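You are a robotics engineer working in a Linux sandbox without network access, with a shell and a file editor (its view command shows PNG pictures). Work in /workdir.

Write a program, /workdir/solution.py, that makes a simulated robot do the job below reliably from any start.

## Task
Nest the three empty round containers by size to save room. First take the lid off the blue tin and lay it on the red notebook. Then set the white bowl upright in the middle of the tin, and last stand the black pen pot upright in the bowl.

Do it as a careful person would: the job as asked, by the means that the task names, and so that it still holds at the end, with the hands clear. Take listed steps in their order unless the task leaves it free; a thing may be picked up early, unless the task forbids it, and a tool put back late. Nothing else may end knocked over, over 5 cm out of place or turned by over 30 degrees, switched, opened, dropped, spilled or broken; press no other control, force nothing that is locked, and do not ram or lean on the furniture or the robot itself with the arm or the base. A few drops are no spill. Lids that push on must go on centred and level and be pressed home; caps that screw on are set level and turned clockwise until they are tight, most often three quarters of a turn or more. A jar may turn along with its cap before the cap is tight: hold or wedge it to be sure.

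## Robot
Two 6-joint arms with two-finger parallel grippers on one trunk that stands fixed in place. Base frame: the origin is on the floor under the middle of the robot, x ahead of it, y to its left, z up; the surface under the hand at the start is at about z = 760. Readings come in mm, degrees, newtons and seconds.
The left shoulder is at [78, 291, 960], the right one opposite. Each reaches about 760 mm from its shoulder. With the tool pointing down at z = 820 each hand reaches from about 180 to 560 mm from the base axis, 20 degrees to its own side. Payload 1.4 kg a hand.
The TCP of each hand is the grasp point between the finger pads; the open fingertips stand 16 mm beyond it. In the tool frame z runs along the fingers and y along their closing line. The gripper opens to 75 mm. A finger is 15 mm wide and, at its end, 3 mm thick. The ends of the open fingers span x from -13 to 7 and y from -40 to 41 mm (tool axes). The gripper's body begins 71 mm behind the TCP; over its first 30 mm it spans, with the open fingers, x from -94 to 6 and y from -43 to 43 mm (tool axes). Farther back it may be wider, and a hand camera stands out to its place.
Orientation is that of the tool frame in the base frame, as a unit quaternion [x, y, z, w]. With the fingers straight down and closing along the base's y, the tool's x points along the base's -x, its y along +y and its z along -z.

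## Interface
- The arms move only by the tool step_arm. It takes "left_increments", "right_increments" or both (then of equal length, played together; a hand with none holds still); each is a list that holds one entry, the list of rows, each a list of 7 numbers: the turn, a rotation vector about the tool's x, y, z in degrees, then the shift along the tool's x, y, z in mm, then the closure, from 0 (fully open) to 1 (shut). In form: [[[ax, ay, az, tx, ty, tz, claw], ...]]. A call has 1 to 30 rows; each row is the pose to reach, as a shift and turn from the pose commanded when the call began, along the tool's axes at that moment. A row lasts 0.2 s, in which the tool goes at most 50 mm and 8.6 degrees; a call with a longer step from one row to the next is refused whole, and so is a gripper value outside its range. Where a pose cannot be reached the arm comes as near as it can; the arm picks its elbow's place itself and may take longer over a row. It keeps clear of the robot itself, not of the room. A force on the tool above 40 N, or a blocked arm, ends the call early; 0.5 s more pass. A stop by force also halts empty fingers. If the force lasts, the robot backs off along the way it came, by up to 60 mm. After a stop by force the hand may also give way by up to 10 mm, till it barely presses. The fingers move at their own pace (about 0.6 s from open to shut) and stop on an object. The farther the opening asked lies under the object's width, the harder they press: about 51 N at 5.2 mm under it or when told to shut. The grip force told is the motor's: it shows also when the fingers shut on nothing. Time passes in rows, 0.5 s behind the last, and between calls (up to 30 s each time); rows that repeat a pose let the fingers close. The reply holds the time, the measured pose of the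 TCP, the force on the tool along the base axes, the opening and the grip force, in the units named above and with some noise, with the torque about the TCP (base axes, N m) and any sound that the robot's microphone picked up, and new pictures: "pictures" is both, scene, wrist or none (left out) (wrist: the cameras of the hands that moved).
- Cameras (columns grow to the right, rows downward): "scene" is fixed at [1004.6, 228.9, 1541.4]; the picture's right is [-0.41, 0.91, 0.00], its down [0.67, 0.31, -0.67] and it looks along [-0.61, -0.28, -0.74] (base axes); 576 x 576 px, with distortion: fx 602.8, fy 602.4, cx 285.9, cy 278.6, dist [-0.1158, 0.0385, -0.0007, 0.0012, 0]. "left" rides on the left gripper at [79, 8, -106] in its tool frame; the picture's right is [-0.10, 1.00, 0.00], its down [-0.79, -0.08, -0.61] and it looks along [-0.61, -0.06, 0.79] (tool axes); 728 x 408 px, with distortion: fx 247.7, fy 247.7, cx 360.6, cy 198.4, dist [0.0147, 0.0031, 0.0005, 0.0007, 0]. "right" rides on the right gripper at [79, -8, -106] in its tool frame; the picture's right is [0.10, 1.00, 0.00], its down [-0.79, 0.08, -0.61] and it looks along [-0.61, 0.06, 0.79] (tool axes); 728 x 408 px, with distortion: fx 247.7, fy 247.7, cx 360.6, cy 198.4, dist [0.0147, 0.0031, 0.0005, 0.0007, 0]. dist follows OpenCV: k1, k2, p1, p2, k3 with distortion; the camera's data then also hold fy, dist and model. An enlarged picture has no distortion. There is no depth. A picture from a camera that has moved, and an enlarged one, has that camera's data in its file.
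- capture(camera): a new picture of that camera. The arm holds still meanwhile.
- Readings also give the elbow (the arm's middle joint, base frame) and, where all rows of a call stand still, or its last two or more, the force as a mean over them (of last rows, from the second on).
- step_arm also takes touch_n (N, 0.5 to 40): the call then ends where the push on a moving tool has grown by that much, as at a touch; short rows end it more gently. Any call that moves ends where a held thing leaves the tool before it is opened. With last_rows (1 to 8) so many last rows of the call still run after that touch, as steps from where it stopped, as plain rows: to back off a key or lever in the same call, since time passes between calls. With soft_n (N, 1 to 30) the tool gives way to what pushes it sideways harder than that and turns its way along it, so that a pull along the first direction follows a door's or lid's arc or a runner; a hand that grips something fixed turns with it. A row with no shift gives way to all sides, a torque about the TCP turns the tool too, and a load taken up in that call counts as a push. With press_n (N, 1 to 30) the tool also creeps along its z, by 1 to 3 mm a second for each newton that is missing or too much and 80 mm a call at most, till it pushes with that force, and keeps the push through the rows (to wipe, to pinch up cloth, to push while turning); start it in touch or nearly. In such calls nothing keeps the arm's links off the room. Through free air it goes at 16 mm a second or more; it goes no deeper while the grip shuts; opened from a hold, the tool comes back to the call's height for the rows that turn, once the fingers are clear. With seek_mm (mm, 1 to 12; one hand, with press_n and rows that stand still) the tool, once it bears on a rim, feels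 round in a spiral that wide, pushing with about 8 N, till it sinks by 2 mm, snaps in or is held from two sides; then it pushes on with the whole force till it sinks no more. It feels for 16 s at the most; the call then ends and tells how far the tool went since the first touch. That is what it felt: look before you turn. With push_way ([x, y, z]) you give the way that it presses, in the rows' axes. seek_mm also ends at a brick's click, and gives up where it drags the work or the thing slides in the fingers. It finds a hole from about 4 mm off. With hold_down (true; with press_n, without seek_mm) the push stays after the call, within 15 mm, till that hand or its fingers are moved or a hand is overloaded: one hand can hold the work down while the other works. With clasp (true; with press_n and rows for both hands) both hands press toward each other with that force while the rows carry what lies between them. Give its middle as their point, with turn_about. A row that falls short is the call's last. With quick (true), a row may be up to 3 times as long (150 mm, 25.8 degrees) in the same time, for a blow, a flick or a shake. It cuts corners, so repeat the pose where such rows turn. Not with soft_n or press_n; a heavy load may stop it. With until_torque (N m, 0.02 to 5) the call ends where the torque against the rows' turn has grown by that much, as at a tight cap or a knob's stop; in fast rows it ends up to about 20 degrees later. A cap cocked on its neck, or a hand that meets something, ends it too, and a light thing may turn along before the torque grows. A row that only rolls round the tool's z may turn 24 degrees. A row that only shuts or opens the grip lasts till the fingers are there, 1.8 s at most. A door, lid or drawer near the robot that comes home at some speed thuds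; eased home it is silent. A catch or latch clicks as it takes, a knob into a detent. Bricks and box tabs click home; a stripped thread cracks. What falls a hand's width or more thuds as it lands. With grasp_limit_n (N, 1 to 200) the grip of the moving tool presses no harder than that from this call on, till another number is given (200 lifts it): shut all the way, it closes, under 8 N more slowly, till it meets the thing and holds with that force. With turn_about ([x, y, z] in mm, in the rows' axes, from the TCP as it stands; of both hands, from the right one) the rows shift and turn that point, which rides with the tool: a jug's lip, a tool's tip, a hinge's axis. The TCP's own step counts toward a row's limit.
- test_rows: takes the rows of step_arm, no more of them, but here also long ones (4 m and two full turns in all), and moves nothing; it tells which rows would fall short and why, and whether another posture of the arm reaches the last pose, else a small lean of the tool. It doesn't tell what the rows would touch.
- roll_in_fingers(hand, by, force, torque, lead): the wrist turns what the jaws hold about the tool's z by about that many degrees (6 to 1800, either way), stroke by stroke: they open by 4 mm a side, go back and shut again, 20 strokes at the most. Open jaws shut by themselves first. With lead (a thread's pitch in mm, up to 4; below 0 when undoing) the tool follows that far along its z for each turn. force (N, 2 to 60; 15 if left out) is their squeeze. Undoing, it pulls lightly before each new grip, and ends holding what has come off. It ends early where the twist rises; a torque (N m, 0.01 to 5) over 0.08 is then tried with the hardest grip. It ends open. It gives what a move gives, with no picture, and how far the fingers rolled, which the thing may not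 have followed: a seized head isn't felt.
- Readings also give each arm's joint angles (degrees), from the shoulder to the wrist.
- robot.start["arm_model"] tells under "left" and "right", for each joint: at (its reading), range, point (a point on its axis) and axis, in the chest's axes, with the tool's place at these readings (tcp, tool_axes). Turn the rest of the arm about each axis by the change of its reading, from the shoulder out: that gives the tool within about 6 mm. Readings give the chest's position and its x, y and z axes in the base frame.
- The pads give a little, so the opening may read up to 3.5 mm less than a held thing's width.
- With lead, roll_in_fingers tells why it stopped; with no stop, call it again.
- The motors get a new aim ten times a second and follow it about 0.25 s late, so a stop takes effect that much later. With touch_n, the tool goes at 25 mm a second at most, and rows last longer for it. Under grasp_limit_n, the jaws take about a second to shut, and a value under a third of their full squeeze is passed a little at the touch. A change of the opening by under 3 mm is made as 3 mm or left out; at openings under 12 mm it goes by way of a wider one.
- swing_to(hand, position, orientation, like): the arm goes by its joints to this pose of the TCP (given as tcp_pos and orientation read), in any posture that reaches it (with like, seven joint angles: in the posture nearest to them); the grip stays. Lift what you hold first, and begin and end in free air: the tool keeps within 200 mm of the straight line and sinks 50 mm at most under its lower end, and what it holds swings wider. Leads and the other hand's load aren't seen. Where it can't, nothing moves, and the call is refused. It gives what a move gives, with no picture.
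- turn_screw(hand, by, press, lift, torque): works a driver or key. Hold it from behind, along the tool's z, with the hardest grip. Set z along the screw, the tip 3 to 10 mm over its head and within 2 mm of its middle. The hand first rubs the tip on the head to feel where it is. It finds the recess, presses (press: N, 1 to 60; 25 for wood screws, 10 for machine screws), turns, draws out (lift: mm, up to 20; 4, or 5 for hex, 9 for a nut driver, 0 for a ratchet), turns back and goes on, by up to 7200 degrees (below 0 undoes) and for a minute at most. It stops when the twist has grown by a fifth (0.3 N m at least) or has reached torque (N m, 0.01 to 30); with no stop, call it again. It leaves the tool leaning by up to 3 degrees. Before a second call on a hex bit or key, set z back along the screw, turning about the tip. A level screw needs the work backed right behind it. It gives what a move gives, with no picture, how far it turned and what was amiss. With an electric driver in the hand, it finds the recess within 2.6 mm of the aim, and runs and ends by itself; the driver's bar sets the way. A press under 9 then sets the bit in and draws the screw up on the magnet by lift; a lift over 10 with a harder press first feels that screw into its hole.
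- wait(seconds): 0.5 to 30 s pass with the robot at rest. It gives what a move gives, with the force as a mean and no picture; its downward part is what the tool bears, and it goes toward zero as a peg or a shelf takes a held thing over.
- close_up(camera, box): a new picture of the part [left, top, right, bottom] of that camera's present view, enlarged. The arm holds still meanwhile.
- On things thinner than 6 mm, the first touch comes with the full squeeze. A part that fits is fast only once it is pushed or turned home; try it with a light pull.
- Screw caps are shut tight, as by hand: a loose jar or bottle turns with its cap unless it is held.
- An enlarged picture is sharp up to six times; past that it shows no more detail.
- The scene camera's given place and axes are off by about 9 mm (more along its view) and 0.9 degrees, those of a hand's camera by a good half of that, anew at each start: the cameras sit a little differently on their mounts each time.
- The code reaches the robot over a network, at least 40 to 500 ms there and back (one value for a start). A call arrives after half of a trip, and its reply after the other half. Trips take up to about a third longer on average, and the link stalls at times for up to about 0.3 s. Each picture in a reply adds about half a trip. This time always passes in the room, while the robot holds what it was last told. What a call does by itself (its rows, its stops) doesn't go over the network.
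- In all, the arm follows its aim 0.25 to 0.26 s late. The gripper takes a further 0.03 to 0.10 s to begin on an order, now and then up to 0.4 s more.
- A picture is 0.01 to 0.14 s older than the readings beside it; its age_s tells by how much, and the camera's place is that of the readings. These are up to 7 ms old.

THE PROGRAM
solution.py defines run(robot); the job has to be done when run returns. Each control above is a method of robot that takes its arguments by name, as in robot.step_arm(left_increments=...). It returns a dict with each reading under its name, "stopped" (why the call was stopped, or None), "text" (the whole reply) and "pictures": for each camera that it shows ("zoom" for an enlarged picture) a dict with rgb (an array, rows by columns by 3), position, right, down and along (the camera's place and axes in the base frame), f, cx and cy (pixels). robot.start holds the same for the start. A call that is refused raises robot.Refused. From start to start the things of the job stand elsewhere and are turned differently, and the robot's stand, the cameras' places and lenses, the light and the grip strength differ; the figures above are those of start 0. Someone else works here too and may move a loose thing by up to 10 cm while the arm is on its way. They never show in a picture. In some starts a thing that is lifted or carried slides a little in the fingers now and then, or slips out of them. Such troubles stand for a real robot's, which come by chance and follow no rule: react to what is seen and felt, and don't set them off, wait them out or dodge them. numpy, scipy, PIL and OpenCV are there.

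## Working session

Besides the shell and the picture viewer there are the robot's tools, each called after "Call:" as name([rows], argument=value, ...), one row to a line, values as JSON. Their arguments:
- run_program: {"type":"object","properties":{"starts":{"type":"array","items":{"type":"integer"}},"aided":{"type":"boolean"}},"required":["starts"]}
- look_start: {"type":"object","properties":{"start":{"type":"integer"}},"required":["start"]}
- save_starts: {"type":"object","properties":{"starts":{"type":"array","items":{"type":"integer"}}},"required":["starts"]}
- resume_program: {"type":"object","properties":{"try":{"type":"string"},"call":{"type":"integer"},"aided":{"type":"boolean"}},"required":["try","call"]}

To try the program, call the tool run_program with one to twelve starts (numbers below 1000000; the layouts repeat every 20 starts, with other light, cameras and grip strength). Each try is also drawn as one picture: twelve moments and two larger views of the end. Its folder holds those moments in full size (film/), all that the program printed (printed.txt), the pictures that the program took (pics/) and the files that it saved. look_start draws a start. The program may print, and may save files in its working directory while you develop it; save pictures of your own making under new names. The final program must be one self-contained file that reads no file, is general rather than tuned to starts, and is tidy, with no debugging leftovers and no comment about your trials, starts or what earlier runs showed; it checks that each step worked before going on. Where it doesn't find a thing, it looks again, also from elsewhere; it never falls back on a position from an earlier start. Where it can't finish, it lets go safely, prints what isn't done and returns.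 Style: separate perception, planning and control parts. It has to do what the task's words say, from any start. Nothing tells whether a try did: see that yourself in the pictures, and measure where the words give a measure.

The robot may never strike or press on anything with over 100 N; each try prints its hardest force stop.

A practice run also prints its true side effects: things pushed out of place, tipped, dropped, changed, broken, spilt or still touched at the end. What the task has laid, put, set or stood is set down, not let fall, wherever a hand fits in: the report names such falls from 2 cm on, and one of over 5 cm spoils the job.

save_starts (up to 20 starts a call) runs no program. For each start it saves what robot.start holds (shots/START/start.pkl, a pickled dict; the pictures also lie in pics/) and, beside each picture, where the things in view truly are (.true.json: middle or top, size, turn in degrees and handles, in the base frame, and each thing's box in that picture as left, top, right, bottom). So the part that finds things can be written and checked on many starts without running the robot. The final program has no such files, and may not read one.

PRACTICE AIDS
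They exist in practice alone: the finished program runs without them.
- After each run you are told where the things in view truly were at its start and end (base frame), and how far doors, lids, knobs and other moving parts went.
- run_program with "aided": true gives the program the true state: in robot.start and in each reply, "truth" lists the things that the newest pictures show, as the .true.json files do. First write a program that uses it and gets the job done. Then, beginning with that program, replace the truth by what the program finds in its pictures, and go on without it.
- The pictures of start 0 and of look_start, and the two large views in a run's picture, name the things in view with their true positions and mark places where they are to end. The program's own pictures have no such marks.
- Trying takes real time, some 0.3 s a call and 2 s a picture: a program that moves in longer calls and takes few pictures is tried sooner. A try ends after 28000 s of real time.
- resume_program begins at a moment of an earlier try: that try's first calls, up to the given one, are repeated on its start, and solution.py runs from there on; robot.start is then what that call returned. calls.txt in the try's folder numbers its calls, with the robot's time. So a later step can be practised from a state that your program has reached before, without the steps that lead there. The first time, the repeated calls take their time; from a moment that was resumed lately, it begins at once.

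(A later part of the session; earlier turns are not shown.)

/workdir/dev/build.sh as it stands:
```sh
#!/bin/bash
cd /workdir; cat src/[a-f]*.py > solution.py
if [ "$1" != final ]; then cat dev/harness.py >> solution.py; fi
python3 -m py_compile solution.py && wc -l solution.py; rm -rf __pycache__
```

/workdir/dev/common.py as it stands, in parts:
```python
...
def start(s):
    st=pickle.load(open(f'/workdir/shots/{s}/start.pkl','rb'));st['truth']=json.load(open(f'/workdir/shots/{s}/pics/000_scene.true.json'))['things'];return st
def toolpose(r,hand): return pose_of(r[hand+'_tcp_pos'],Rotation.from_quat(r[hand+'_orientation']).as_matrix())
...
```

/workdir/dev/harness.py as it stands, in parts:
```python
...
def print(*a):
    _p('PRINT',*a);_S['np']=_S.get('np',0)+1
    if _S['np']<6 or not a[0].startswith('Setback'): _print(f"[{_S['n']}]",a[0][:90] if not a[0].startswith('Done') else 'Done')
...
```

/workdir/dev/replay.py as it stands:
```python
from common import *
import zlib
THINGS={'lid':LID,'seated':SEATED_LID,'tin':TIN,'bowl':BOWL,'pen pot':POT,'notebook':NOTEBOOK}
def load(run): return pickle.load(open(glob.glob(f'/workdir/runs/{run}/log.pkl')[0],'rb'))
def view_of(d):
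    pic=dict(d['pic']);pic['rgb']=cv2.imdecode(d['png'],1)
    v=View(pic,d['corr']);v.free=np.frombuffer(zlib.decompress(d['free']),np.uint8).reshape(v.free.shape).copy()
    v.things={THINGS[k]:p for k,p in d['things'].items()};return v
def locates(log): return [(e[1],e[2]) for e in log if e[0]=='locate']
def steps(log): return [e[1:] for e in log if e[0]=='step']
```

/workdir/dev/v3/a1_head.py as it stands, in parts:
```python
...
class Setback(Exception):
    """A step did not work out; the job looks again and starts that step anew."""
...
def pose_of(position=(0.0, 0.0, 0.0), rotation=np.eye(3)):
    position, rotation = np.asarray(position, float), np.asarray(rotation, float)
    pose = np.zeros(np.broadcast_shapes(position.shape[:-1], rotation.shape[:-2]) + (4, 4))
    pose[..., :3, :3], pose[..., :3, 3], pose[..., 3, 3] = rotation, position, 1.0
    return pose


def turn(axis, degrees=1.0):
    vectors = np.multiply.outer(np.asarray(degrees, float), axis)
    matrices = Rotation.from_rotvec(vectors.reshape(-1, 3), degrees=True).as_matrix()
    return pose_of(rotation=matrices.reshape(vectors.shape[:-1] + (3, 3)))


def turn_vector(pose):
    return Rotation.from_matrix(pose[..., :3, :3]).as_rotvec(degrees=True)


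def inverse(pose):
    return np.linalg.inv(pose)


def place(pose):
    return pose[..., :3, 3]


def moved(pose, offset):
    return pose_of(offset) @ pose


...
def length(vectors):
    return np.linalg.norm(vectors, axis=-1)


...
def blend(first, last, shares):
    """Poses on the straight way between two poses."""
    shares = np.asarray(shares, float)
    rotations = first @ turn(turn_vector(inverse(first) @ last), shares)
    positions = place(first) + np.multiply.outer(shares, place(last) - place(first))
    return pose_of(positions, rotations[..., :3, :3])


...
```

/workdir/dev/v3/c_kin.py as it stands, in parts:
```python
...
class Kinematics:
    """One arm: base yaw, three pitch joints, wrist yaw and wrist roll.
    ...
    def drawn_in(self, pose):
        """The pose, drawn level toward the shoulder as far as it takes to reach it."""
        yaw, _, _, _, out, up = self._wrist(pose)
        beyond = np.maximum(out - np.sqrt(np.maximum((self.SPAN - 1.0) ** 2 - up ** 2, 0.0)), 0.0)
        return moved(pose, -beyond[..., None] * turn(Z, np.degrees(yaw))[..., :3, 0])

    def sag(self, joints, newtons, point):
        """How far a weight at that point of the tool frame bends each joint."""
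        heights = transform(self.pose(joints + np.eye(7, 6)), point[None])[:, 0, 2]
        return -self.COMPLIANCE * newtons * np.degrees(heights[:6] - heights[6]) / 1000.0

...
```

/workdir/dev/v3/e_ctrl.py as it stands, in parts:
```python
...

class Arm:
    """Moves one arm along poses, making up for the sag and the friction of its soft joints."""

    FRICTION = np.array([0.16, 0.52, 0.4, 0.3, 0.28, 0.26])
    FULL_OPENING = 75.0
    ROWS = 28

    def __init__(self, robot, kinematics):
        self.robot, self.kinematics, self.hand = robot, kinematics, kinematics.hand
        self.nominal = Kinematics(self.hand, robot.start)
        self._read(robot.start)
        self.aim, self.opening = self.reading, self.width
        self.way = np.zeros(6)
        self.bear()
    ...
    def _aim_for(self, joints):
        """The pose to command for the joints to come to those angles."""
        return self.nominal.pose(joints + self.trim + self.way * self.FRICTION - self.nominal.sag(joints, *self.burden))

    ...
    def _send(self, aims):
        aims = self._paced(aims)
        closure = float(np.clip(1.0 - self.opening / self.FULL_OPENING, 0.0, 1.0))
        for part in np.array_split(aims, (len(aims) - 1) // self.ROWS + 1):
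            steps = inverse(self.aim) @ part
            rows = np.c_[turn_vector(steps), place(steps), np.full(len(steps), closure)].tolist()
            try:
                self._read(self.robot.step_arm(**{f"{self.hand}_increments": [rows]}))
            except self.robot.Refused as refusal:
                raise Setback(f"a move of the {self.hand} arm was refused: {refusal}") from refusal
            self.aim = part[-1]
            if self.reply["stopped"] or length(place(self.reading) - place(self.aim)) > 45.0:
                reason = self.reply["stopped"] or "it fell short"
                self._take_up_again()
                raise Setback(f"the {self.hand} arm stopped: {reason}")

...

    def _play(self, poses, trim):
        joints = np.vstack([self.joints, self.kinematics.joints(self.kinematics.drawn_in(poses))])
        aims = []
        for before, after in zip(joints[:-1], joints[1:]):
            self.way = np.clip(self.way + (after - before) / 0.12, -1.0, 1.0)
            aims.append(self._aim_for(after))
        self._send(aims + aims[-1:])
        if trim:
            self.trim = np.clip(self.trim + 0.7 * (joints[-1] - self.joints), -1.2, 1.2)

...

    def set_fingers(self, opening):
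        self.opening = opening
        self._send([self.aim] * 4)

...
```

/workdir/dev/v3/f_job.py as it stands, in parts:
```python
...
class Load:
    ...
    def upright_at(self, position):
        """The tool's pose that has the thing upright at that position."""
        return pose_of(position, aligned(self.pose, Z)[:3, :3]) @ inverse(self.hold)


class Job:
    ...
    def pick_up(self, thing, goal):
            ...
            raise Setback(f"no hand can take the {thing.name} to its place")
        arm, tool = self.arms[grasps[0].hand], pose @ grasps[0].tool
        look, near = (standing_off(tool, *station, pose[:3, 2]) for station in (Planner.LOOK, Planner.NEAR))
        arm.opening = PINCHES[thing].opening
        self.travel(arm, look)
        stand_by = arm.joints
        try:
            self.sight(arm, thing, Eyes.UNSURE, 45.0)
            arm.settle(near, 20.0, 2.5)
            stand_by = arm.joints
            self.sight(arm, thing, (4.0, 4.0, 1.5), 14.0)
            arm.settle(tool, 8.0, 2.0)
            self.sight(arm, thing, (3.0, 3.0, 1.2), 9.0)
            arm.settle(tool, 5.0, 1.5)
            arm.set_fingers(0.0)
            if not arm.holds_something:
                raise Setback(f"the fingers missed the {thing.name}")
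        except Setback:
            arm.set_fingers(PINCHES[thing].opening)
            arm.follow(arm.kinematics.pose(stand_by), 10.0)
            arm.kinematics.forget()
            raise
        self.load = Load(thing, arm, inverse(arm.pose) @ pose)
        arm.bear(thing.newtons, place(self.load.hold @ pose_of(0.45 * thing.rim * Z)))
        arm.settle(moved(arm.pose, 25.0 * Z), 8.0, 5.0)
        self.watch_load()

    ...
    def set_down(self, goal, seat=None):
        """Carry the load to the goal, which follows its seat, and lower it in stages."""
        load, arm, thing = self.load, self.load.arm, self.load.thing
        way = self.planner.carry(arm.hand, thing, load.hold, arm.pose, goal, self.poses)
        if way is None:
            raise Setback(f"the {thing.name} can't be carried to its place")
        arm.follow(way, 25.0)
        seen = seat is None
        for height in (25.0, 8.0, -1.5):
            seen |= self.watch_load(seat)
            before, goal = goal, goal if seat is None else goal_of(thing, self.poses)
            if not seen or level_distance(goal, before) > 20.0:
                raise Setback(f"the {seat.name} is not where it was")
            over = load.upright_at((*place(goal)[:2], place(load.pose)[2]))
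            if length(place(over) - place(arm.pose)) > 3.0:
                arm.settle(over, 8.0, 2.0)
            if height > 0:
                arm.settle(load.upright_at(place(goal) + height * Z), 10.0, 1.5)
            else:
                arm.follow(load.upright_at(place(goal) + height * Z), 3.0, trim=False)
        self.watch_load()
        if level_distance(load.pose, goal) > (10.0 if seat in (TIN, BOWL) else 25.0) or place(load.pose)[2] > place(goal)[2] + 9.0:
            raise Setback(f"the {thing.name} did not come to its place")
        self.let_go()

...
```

```bash
cd /workdir; python3 - <<'EOF'
import re
p='src/e_ctrl.py';s=open(p).read()
s=s.replace('''class Arm:
    """Moves''','''def eased(rows):
    """Shares of a way, one for each row, that start and end gently."""
    return (1 - np.cos(np.pi * np.arange(1, rows + 1) / rows)) / 2


class Arm:
    """Moves''')
s=s.replace('''    FULL_OPENING = 75.0
''','''    DOWNWARD = np.array([0.0, 1.0, 1.0, -1.0, 0.0, 0.0])
    FULL_OPENING = 75.0
''')
a=s.index('    def _play(self');b=s.index('    def set_fingers')
s=s[:a]+'''    def _play(self, poses):
        joints = np.vstack([self.joints, self.kinematics.joints(self.kinematics.drawn_in(poses))])
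        aims = []
        for before, after in zip(joints[:-1], joints[1:]):
            self.way = np.clip(self.way + (after - before) / 0.12, -1.0, 1.0)
            aims.append(self._aim_for(after))
        self._send(aims + aims[-1:])

    def _run_up(self, joints):
        """Come to those angles anew from a little above, since the joints stick and slip in small moves."""
        self.way = np.where(self.DOWNWARD, self.DOWNWARD, np.clip((joints - self.joints) / 0.12, -1.0, 1.0))
        above, aim = self._aim_for(joints - self.DOWNWARD * (0.8 + 2 * self.FRICTION)), self._aim_for(joints)
        self._send([*blend(self.aim, above, eased(4)), above, *blend(above, aim, eased(8))])
        self.trim = np.clip(self.trim + 0.6 * (joints - self.joints), -1.2, 1.2)

    def follow(self, poses, speed=30.0):
        """Go through the poses, easing in and out; speed is the longest step of a row."""
        poses = np.concatenate([self.pose[None], np.reshape(poses, (-1, 4, 4))])
        steps = inverse(poses[:-1]) @ poses[1:]
        effort = np.maximum(length(place(steps)), 5.5 * length(turn_vector(steps))) / speed
        run = np.r_[0.0, np.cumsum(effort + 1e-6)]
        calls = int(run[-1] * np.pi / 2 / (self.ROWS - 4)) + 1
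        shares = eased(int(run[-1] * np.pi / 2 / calls) + 2)
        for call in range(calls):
            at = np.interp((call + shares) / calls * run[-1], run, np.arange(len(run)))
            index = np.minimum(at.astype(int), len(steps) - 1)
            self._play(np.array([blend(poses[i], poses[i + 1], share) for i, share in zip(index, at - index)]))

    def distance_to(self, pose):
        """How far the tool is from the pose; a degree counts as 2 mm."""
        miss = inverse(pose) @ self.pose
        return max(length(place(miss)), 2.0 * length(turn_vector(miss)))

    def settle(self, pose, speed, within):
        """Go to the pose and correct what the readings say is still missing."""
        pose = self.kinematics.drawn_in(pose)
        if self.distance_to(pose) > 7.0:
            self.follow(pose, speed)
        for _ in range(5):
            if self.distance_to(pose) > within:
                self._run_up(self.kinematics.joints(pose))

'''+s[b:]
open(p,'w').write(s)
p='src/f_job.py';s=open(p).read()
s=s.replace(', trim=False)',')')
s=s.replace('''            arm.settle(near, 20.0, 2.5)''','''            arm.settle(near, 20.0, 4.0)''')
s=s.replace('''            arm.settle(tool, 8.0, 2.0)
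''','''            arm.settle(tool, 8.0, 3.0)
''')
s=s.replace('''            arm.settle(tool, 5.0, 1.5)
''','''            arm.settle(tool, 5.0, 2.0)
            if arm.distance_to(tool) > 5.0:
                raise Setback(f"the {arm.hand} hand does not get to the {thing.name}")
''')
s=s.replace('''        arm.settle(moved(arm.pose, 25.0 * Z), 8.0, 5.0)
''','''        arm.settle(moved(arm.pose, 25.0 * Z), 8.0, 8.0)
''')
s=s.replace('''            if length(place(over) - place(arm.pose)) > 3.0:
                arm.settle(over, 8.0, 2.0)
            if height > 0:
                arm.settle(load.upright_at(place(goal) + height * Z), 10.0, 1.5)
''','''            arm.settle(over, 8.0, 4.0 if height > 0 else 2.5)
            if height > 0:
                arm.settle(load.upright_at(place(goal) + height * Z), 10.0, 2.5)
''')
open(p,'w').write(s)
EOF
dev/build.sh; sed -n 60,110p src/e_ctrl.py | head -5
```

```text
1521 solution.py
        return paced

    def _send(self, aims):
        aims = self._paced(aims)
        closure = float(np.clip(1.0 - self.opening / self.FULL_OPENING, 0.0, 1.0))
```

Call:
run_program(starts=[7,12], aided=true)

```text
start 7: the program ran to its end; ended at 228 s after 122 calls; force stops 0; side effects: none; picture: runs/011_start7/film.png
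truly, at the start (base frame, mm): notions tin middle [476.0, -108.0, 785.0], turned -135.0 degrees; notebook middle [318.0, -326.0, 767.0], turned -35.0 degrees; button bowl middle [687.0, -11.0, 794.0], turned 48.0 degrees; pen pot middle [718.0, -257.0, 809.0], turned -51.0 degrees; button bowl top [687.0, -11.0, 768.0], turned 48.0 degrees; lid middle [476.0, -108.0, 813.0], turned -135.0 degrees
truly, at the end (base frame, mm): notions tin middle [475.0, -109.0, 785.0], turned -135.0 degrees; notebook middle [318.0, -326.0, 766.0], turned -35.0 degrees; button bowl middle [475.0, -110.0, 801.0], turned 40.0 degrees; pen pot middle [475.0, -110.0, 830.0], turned -30.0 degrees; lid middle [324.0, -320.0, 790.0], turned 172.0 degrees; clear ruler middle [322.0, -667.0, 762.0], turned 121.0 degrees; pattern paper middle [393.0, -717.0, 760.0], its own corners [[226.0, -439.0, 762.0], [199.0, -973.0, 761.0], [557.0, -994.0, 768.0], [582.0, -460.0, 764.0]], 100% lying open
[60] Setback: the left arm stopped: it fell short.
[122] Done
calls 122 clock 222.9 real 367

start 12: the program ran to its end; ended at 221 s after 120 calls; force stops 0; side effects: none; picture: runs/011_start12/film.png
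truly, at the start (base frame, mm): notions tin middle [440.0, -73.0, 785.0], turned -135.0 degrees; notebook middle [295.0, -292.0, 766.0], turned 86.0 degrees; button bowl middle [609.0, 15.0, 794.0], turned 53.0 degrees; pen pot middle [726.0, -187.0, 809.0], turned 76.0 degrees; button bowl top [609.0, 15.0, 768.0], turned 53.0 degrees; lid middle [440.0, -73.0, 813.0], turned -135.0 degrees
truly, at the end (base frame, mm): notions tin middle [440.0, -73.0, 785.0], turned -135.0 degrees; notebook middle [295.0, -292.0, 766.0], turned 86.0 degrees; button bowl middle [440.0, -73.0, 801.0], turned 29.0 degrees; pen pot middle [440.0, -73.0, 830.0], turned 87.0 degrees; button bowl top [440.0, -73.0, 775.0], turned 29.0 degrees; lid middle [295.0, -286.0, 790.0], turned 159.0 degrees; clear ruler middle [286.0, -632.0, 762.0], turned 121.0 degrees; pattern paper middle [358.0, -681.0, 760.0], its own corners [[191.0, -404.0, 762.0], [164.0, -938.0, 761.0], [522.0, -958.0, 768.0], [546.0, -424.0, 764.0]], 100% lying open
[120] Done
calls 120 clock 217.2 real 346
```

```bash
cd /workdir; grep -v "  locate" runs/011_start7/trace.txt | cut -c1-210
```

```text
[0 0s]   fingers 1.00 [ 2.9 -3.7  2.1]
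[0 0s]   fingers 0.91 [4.9 1.1 1.2]
[0 0s] look_around
[6 9s]   search lid True
[9 9s]   search bowl True
[12 9s]   search pen pot True
[13 9s]   search notebook True
[13 9s]   survey []tin [ 473.9 -116.2  760. ] 0.0; lid [ 473.9 -116.2  796. ] 0.0; bowl [687.1 -22.  760. ] 0.0; pen pot [ 714.  -268.4  760. ] 0.0; notebook [ 316. -332.  773.] 0.0;
[13 9s] pick_up lid
[13 9s]   grasps [('right', 1.0, 15), ('right', 1.3, 22), ('right', 1.8, 8)]
[15 27s]   learn right err [-0.2  0.   0.2 -0.9 -0.2  0.2 -4.6 -6.3 -1.1]
[16 31s]   settle [ 467.2 -116.2  874.1] miss [-1.7  0.1  0.5] [-0.1 -0.1  0.3] slack 34 trim [0. 0. 0. 0. 0. 0.]
[17 31s]   learn right err [-0.2 -0.1  0.2 -1.1  0.   0.3 -6.5 -6.8 -1.1]
[18 35s]   settle [ 468.9 -118.2  833.3] miss [-1.1 -2.  -0.4] [ 0.2 -0.   0. ] slack 41 trim [0. 0. 0. 0. 0. 0.]
[19 35s]   learn right err [-0.2 -0.1  0.2 -1.2  0.   0.3 -7.  -7.1 -1.2]
[20 40s]   settle [ 469.1 -115.9  833.6] miss [-0.9  0.3 -0.2] [-0.1  0.1 -0. ] slack 40 trim [-0.   0.1 -0.2  0.1 -0.1 -0. ]
[21 42s]   set_fingers (0.0,) width 20.0
[22 44s]   settle [ 466.1 -116.1  853.5] miss [-3.  -0.9 -5.2] [ 0.2  0.8 -0.1] slack 36 trim [0. 0. 0. 0. 0. 0.]
[24 44s]   learn right err [-0.2 -0.1  0.2 -1.  -0.3  0.2 -6.2 -6.8 -1.1]
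[24 44s] set_down notebook
[27 52s]   learn right err [-0.6 -0.2  0.5 -1.2 -0.5  0.1 -7.4 -3.2 -0.4]
[28 52s]   search notebook True
[29 56s]   settle [ 317.2 -324.6  833.9] miss [-0.5 -0.6 -0.6] [ 0.2  0.3 -0.2] slack 41 trim [0. 0. 0. 0. 0. 0.]
[29 56s]   settle [ 317.2 -324.6  833.9] miss [-0.5 -0.6 -2.4] [ 0.2  0.3 -0.1] slack 41 trim [0. 0. 0. 0. 0. 0.]
[31 56s]   learn right err [-0.6 -0.2  0.5 -1.2 -0.6  0.2 -7.6 -3.1 -0.3]
[32 56s]   search notebook True
[32 56s]   settle [ 317.4 -325.1  834.2] miss [-0.2 -1.   0. ] [ 0.2  0.2 -0. ] slack 41 trim [0. 0. 0. 0. 0. 0.]
[34 64s]   settle [ 316.2 -323.9  818. ] miss [-1.3  0.1 -0.9] [0.1 0.1 0.1] slack 39 trim [ 0.  -0.  -0.1  0.  -0.  -0.1]
[36 64s]   learn right err [-0.6 -0.2  0.5 -1.3 -0.5  0.2 -7.7 -3.3 -0.1]
[37 64s]   search notebook True
[37 64s]   settle [ 316.6 -324.   818.3] miss [-0.9  0.6 -0. ] [ 0.4 -0.3 -0.1] slack 39 trim [ 0.  -0.  -0.1  0.  -0.  -0.1]
[40 69s]   learn right err [-0.6 -0.2  0.5 -1.3 -0.4  0.2 -7.8 -2.9 -0.1]
[41 73s]   unload [ 315.3 -324.5  810.8]
[42 75s]   set_fingers (42.0,) width 42.0
[43 78s] look_around
[49 81s]   search notebook True
[49 81s]   survey []tin [ 474.2 -116.3  760. ] 0.0; lid [ 317.9 -327.7  773. ] 0.0; bowl [687.  -22.1 760. ] 0.0; pen pot [ 714.  -268.4  760. ] 0.0; notebook [ 320. -328.  773.] 0.0;
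[49 81s] pick_up bowl
[49 81s]   grasps [('left', 3.5, 53), ('left', 3.8, 53), ('right', 3.8, 46)]
[52 94s]   learn left err [-0.1  0.  -0.1 -0.  -1.  -0.3  2.2 -2.6  0.1]
[53 97s]   settle [613.2 -59.8 864.8] miss [ 0.5 -0.3  2.6] [ 0.  -0.2 -0. ] slack 25 trim [0. 0. 0. 0. 0. 0.]
[54 97s]   learn left err [-0.3  0.  -0.1  0.1 -0.5  0.3 -0.3 -3.7  0.1]
[55 101s]   settle [621.5 -57.2 826.3] miss [-1.9 -0.3  1.2] [ 0.   0.1 -0.2] slack 22 trim [0. 0. 0. 0. 0. 0.]
[56 101s]   learn left err [-0.4  0.1 -0.   0.  -0.5  0.6 -2.1 -4.1  0. ]
[57 106s]   settle [622.9 -57.8 824.4] miss [-0.5 -1.  -0.7] [ 0.2 -0.1  0.2] slack 21 trim [ 0.  -0.  -0.   0.1  0.1 -0.1]
[58 108s]   set_fingers (0.0,) width 3.8
[60 112s] PRINT Setback: the left arm stopped: it fell short.
[62 112s]   learn left err [-0.6 -0.  -0.   0.2 -0.2  0.6  0.8 -7.5  0.5]
[66 112s]   search notebook True
[66 112s]   survey []tin [ 474.1 -117.3  760. ] 0.0; lid [ 317.9 -327.7  773. ] 0.0; bowl [686.9 -21.4 772. ] 1.8; pen pot [ 714.1 -268.4  760. ] 0.0; notebook [ 320. -328.  773.] 0.0;
[66 112s] set_down tin
[69 122s]   learn left err [-0.5 -0.2  0.3  0.6 -0.6  0.9  2.4 -7.4 -0. ]
[69 122s]   settle [ 411.9 -150.3  889. ] miss [2.4 1.3 1.6] [ 0.6 -0.8 -1.1] slack 71 trim [0. 0. 0. 0. 0. 0.]
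[71 130s]   settle [ 409.8 -151.3  857.8] miss [ 0.2  0.3 -1.2] [-0.2 -0.1 -0.1] slack 74 trim [ 0.  -0.1 -0.2  0.3 -0.1  0.1]
[73 130s]   learn left err [-0.6 -0.2  0.5  0.3 -0.5  0.6  2.2 -5.8  0.6]
[73 130s]   settle [ 408.4 -149.2  856.5] miss [ 0.1 -0.5 -0. ] [0.1 0.4 0.1] slack 74 trim [ 0.  -0.1 -0.2  0.3 -0.1  0.1]
[75 138s]   settle [ 406.7 -149.1  841. ] miss [-1.5 -0.4 -1. ] [ 0.3 -0.  -0.1] slack 75 trim [ 0.  -0.1 -0.3  0.4  0.   0.2]
[77 138s]   learn left err [-0.6 -0.1  0.7  0.2 -0.4  0.5  1.7 -5.3  0.9]
[77 138s]   settle [ 405.9 -148.4  840.7] miss [-1.7 -0.9  0.6] [ 0.3  0.  -0.4] slack 75 trim [ 0.  -0.1 -0.3  0.4  0.   0.2]
[80 142s]   learn left err [-0.7 -0.2  0.7  0.  -0.4  0.4  1.1 -5.3  1.1]
[81 145s]   unload [ 406.5 -148.   834.1]
[82 147s]   set_fingers (22.0,) width 22.0
[83 150s] look_around
[90 159s]   search notebook True
[90 159s]   survey []tin [ 473.5 -117.1  760. ] 0.0; lid [ 317.9 -327.7  773. ] 0.0; bowl [ 473.  -118.4  767. ] 0.0; pen pot [ 714.1 -268.4  760. ] 0.0; notebook [ 320. -328.  773.] 0.0;
[90 159s] pick_up pen pot
[90 159s]   grasps [('right', 3.7, 50), ('right', 3.7, 50), ('right', 3.8, 55)]
[92 169s]   learn right err [-0.7 -0.5  0.4 -0.3 -0.8  0.1 -9.  -3.3  0.6]
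[93 172s]   settle [ 698.1 -232.   895.2] miss [-0.9 -0.5  1.4] [ 0.1  0.2 -0.1] slack 14 trim [0. 0. 0. 0. 0. 0.]
[94 172s]   learn right err [-0.8 -0.1  0.5 -1.1 -0.6  0.4 -9.5 -4.4 -0.1]
[95 176s]   settle [ 700.1 -231.2  853.8] miss [-1.9 -0.5 -1.4] [0.  0.4 0.1] slack 17 trim [0. 0. 0. 0. 0. 0.]
[96 176s]   learn right err [ -0.7  -0.    0.6  -1.5  -0.9   0.1 -10.8  -3.9  -0.4]
[97 181s]   settle [ 702.2 -232.2  856.3] miss [ 0.3 -1.5  1.1] [ 0.2 -0.2  0.2] slack 16 trim [ 0.1  0.1 -0.2  0.1  0.1 -0.1]
[98 183s]   set_fingers (0.0,) width 5.0
[99 185s]   settle [ 702.1 -232.8  874.1] miss [-0.3 -0.7 -7.2] [-0.3  0.6  0.1] slack 13 trim [0. 0. 0. 0. 0. 0.]
[101 185s]   learn right err [ -0.6   0.1   0.6  -1.3  -0.8  -0.1 -10.6  -3.1  -0.5]
[101 185s] set_down bowl
[104 193s]   learn right err [ -0.5   0.1   0.6  -1.2  -0.9  -0.1 -10.3  -3.9  -0.3]
[104 193s]   settle [449.7 -89.1 954. ] miss [1.  0.2 0. ] [-0.  0.  0.] slack 60 trim [0. 0. 0. 0. 0. 0.]
[105 198s]   settle [448.2 -89.4 901.9] miss [-0.6 -0.2 -0.7] [0.1 0.1 0.3] slack 53 trim [0. 0. 0. 0. 0. 0.]
[107 198s]   learn right err [ -0.5   0.1   0.5  -1.2  -0.9  -0.  -10.2  -3.9  -0.5]
[107 198s]   settle [448.7 -89.4 902.2] miss [-0.4  0.   0. ] [-0.   0.2  0. ] slack 53 trim [0. 0. 0. 0. 0. 0.]
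[108 204s]   settle [448.7 -89.6 886. ] miss [-0.3 -0.2  0.1] [-0.   0.2  0. ] slack 51 trim [0. 0. 0. 0. 0. 0.]
[110 204s]   learn right err [ -0.5   0.1   0.5  -1.2  -0.9   0.  -10.1  -3.9  -0.4]
[110 204s]   learn right err [ -0.6   0.2   0.3  -1.3  -0.9  -0.  -10.2  -3.6   0.5]
[110 204s]   settle [450.2 -88.6 888.3] miss [1.3 1.1 0.1] [-0.1 -0.1  0.2] slack 51 trim [0. 0. 0. 0. 0. 0.]
[113 209s]   learn right err [ -0.6   0.2   0.3  -1.2  -0.8   0.1 -10.3  -3.8   0.7]
[114 213s]   unload [448.5 -89.5 877.8]
[115 215s]   set_fingers (26.0,) width 26.0
[116 218s] look_around
[122 223s]   search notebook True
[122 223s]   survey []tin [ 473.5 -117.1  760. ] 0.0; lid [ 317.9 -327.7  773. ] 0.0; bowl [ 473.  -118.5  767. ] 0.0; pen pot [ 473.  -118.2  781. ] 0.0; notebook [ 320. -328.  773.] 0.0;
[122 223s] PRINT Done: the lid lies on the notebook, the bowl stands in the tin and the pen pot in the bowl.
```

View /workdir/runs/011_start7/film.png

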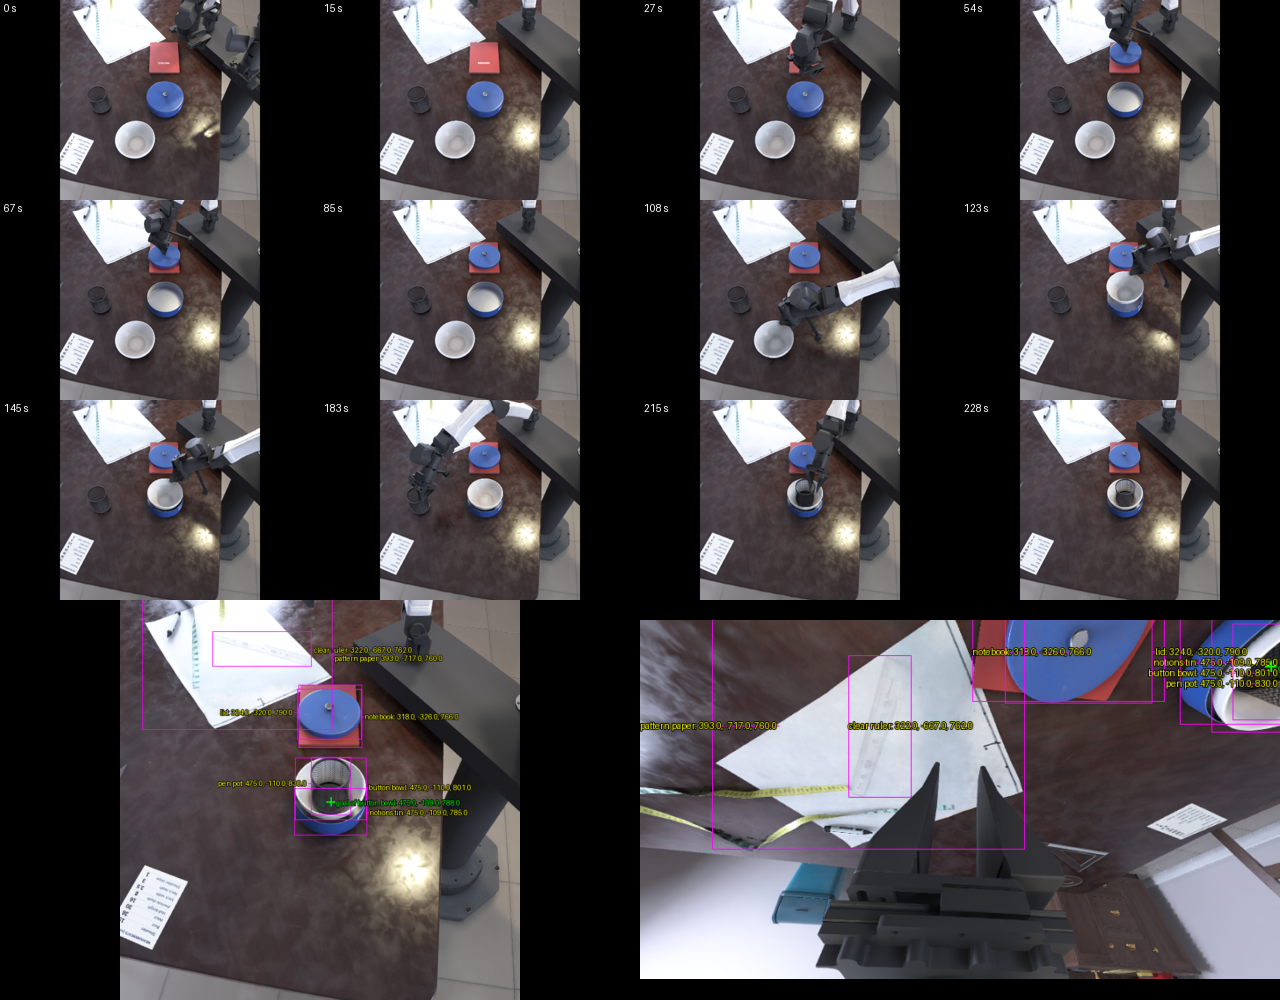

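```bash
cd /workdir/dev; python3 - <<'EOF'
from replay import *
log=load('011_start7');st=start(7);k=Kinematics('left',st);aim=toolpose(st,'left')
for n,kw,rep in steps(log):
    if 'left_increments' not in kw: continue
    r=np.array(kw['left_increments'][0])[-1];aim=aim@pose_of(r[3:6])@turn(r[:3])
    if n in(57,58,59): print(n,'aim-reading',place(aim)-place(toolpose(rep,'left')),rep['stopped'],rep['left_force'])
EOF
cd ..; grep -v "  locate\|learn\|search" runs/011_start12/trace.txt | cut -c1-150 | grep -v survey
```

```text
57 aim-reading [-0.6  3.  -7.1] None [-5.9, 2.2, 1.2]
58 aim-reading [-2.2  2.4 -7.8] None [0.0, -1.3, 1.4]
59 aim-reading [20.1 -8.1 55.8] None [0.3, 0.1, -6.0]
[0 0s]   fingers 1.00 [ 4.3  1.9 -0.9]
[0 0s]   fingers 1.00 [0.8 0.7 5.9]
[0 0s] look_around
[13 9s] pick_up lid
[13 9s]   grasps [('right', 1.1, 15), ('right', 1.4, 22), ('right', 1.5, 8)]
[16 29s]   settle [429.4 -71.  874.8] miss [-0.   0.3  1.2] [ 0.1 -0.2  0.2] slack 35 trim [0. 0. 0. 0. 0. 0.]
[18 33s]   settle [429.7 -70.9 833.8] miss [-0.7  0.4  0.1] [-0.2  0.  -0. ] slack 41 trim [0. 0. 0. 0. 0. 0.]
[19 33s]   settle [429.6 -71.5 833.8] miss [-0.8 -0.1  0. ] [-0.2 -0.2 -0. ] slack 41 trim [0. 0. 0. 0. 0. 0.]
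[20 36s]   set_fingers (0.0,) width 19.8
[21 38s]   settle [429.1 -72.6 853.6] miss [-1.2 -1.2 -4.8] [ 0.2  0.6 -0. ] slack 37 trim [0. 0. 0. 0. 0. 0.]
[23 38s] set_down notebook
[28 48s]   settle [ 293.6 -286.3  835.7] miss [ 2.8 -2.6 -0. ] [-0.6 -0.1  0.2] slack 35 trim [0. 0. 0. 0. 0. 0.]
[29 53s]   settle [ 289.6 -283.5  834.5] miss [-1.2  0.2 -1.3] [0.1 0.1 0.3] slack 35 trim [-0.   0.  -0.2  0.2 -0.  -0.2]
[32 53s]   settle [ 289.9 -284.1  834.7] miss [-0.7 -0.6 -0. ] [-0.3 -0.2  0.1] slack 36 trim [-0.   0.  -0.2  0.2 -0.  -0.2]
[33 58s]   settle [ 289.8 -283.3  818.3] miss [-0.7  0.3 -0.6] [ 0.1 -0.  -0.1] slack 34 trim [-0.   0.  -0.2  0.2 -0.  -0.2]
[36 58s]   settle [ 290.6 -283.8  818.5] miss [-0.3  0.1 -0. ] [ 0.1 -0.4 -0. ] slack 34 trim [-0.   0.  -0.2  0.2 -0.  -0.2]
[40 65s]   unload [ 290.3 -282.9  810.7]
[41 67s]   set_fingers (42.0,) width 41.6
[42 70s] look_around
[48 73s] pick_up bowl
[48 73s]   grasps [('left', 0.6, 19), ('left', 0.6, 19), ('left', 0.6, 16)]
[52 90s]   settle [539.   72.7 864.9] miss [-0.1 -0.4  0.5] [0.1 0.1 0.3] slack 28 trim [ 0.   0.   0.1 -0.   0.1 -0.2]
[55 97s]   settle [547.   66.6 824. ] miss [-0.4  0.9 -2. ] [ 0. -0. -0.] slack 27 trim [-0.   0.1 -0.4  0.4  0.1 -0.2]
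[58 105s]   settle [547.3  66.4 827.7] miss [-0.1  0.7  1.7] [-0.  -0.   0.2] slack 26 trim [ 0.   0.3 -0.2  0.1  0.1 -0.2]
[59 107s]   set_fingers (0.0,) width 4.6
[61 113s]   settle [548.1  66.6 847.3] miss [-0.5  0.4 -5.8] [-0.2  0.   0.2] slack 22 trim [ 0.  -0.2 -0.4  0.4 -0.  -0.1]
[63 113s] set_down tin
[66 118s]   settle [404.9  -6.3 899.9] miss [ 2.3 -0.5  0.6] [-0.5  0.1  0. ] slack 44 trim [ 0.  -0.2 -0.4  0.4 -0.  -0.1]
[68 126s]   settle [402.7  -5.5 859.9] miss [ 0.1  0.3 -0.3] [ 0.1  0.1 -0. ] slack 52 trim [-0.1 -0.2 -0.4  0.5  0.1 -0.1]
[70 126s]   settle [401.5  -6.5 860.6] miss [-0.3 -0.1 -0. ] [ 0.   0.1 -0. ] slack 52 trim [-0.1 -0.2 -0.4  0.5  0.1 -0.1]
[71 130s]   settle [402.5  -6.4 843.7] miss [0.6 0.  0.6] [-0.2  0.  -0.1] slack 55 trim [-0.1 -0.2 -0.4  0.5  0.1 -0.1]
[73 130s]   settle [402.1  -6.5 843.3] miss [-0.5 -0.3  0.4] [-0.3  0.2 -0. ] slack 55 trim [-0.1 -0.2 -0.4  0.5  0.1 -0.1]
[78 139s]   unload [401.8  -6.2 835.2]
[79 141s]   set_fingers (22.0,) width 22.4
[80 143s] look_around
[86 149s] pick_up pen pot
[86 149s]   grasps [('right', 4.3, 55), ('right', 4.4, 55), ('right', 4.6, 60)]
[89 162s]   settle [ 702.1 -148.9  896.2] miss [ 0.4 -0.7  2.8] [-0.3 -0.2  0.1] slack 13 trim [0. 0. 0. 0. 0. 0.]
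[91 166s]   settle [ 704.4 -146.9  858. ] miss [-0.4  0.   2.9] [-0.1 -0.3  0.1] slack 17 trim [0. 0. 0. 0. 0. 0.]
[94 173s]   settle [ 704.6 -147.1  854.9] miss [-0.2 -0.1 -0.2] [ 0.1 -0.   0. ] slack 16 trim [ 0.1  0.3 -0.4  0.4  0.   0. ]
[95 176s]   set_fingers (0.0,) width 5.3
[97 181s]   settle [ 704.5 -148.   877.4] miss [-0.  -1.  -2.6] [-0.1 -0.2 -0.1] slack 14 trim [ 0.1  0.1 -0.5  0.5 -0.2  0.1]
[99 181s] set_down bowl
[102 189s]   settle [413.1 -43.  954.9] miss [ 0.9 -1.1  0.3] [-0.2  0.2  0.3] slack 54 trim [ 0.1  0.1 -0.5  0.5 -0.2  0.1]
[103 194s]   settle [413.8 -40.8 901.6] miss [1.6 1.2 1.1] [0.  0.1 0.3] slack 47 trim [ 0.1  0.1 -0.5  0.5 -0.2  0.1]
[105 194s]   settle [414.7 -40.7 902.2] miss [2.5 0.7 0.3] [-0.3 -0.3  0.4] slack 47 trim [ 0.1  0.1 -0.5  0.5 -0.2  0.1]
[106 198s]   settle [413.  -41.4 883.9] miss [0.8 0.  0.7] [-0.2 -0.2 -0. ] slack 45 trim [ 0.1  0.1 -0.5  0.5 -0.2  0.1]
[108 198s]   settle [413.2 -41.6 883.8] miss [ 1.3  0.2 -0. ] [ 0.  0. -0.] slack 45 trim [ 0.1  0.1 -0.5  0.5 -0.2  0.1]
[112 207s]   unload [412.6 -41.7 876.5]
[113 209s]   set_fingers (26.0,) width 26.4
[114 212s] look_around
[120 217s] PRINT Done: the lid lies on the notebook, the bowl stands in the tin and the pen pot in the bowl.
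```

```bash
cd /workdir; python3 - <<'EOF'
p='src/e_ctrl.py';s=open(p).read()
s=s.replace('''            if self.reply["stopped"] or length(place(self.reading) - place(self.aim)) > 45.0:
''','''            due = self.nominal.pose(self.nominal.joints(self.aim) + self.nominal.sag(self.joints, *self.burden))
            if self.reply["stopped"] or length(place(self.reading) - place(due)) > 40.0:
''')
open(p,'w').write(s)
EOF
dev/build.sh
```

```text
1522 solution.py
```

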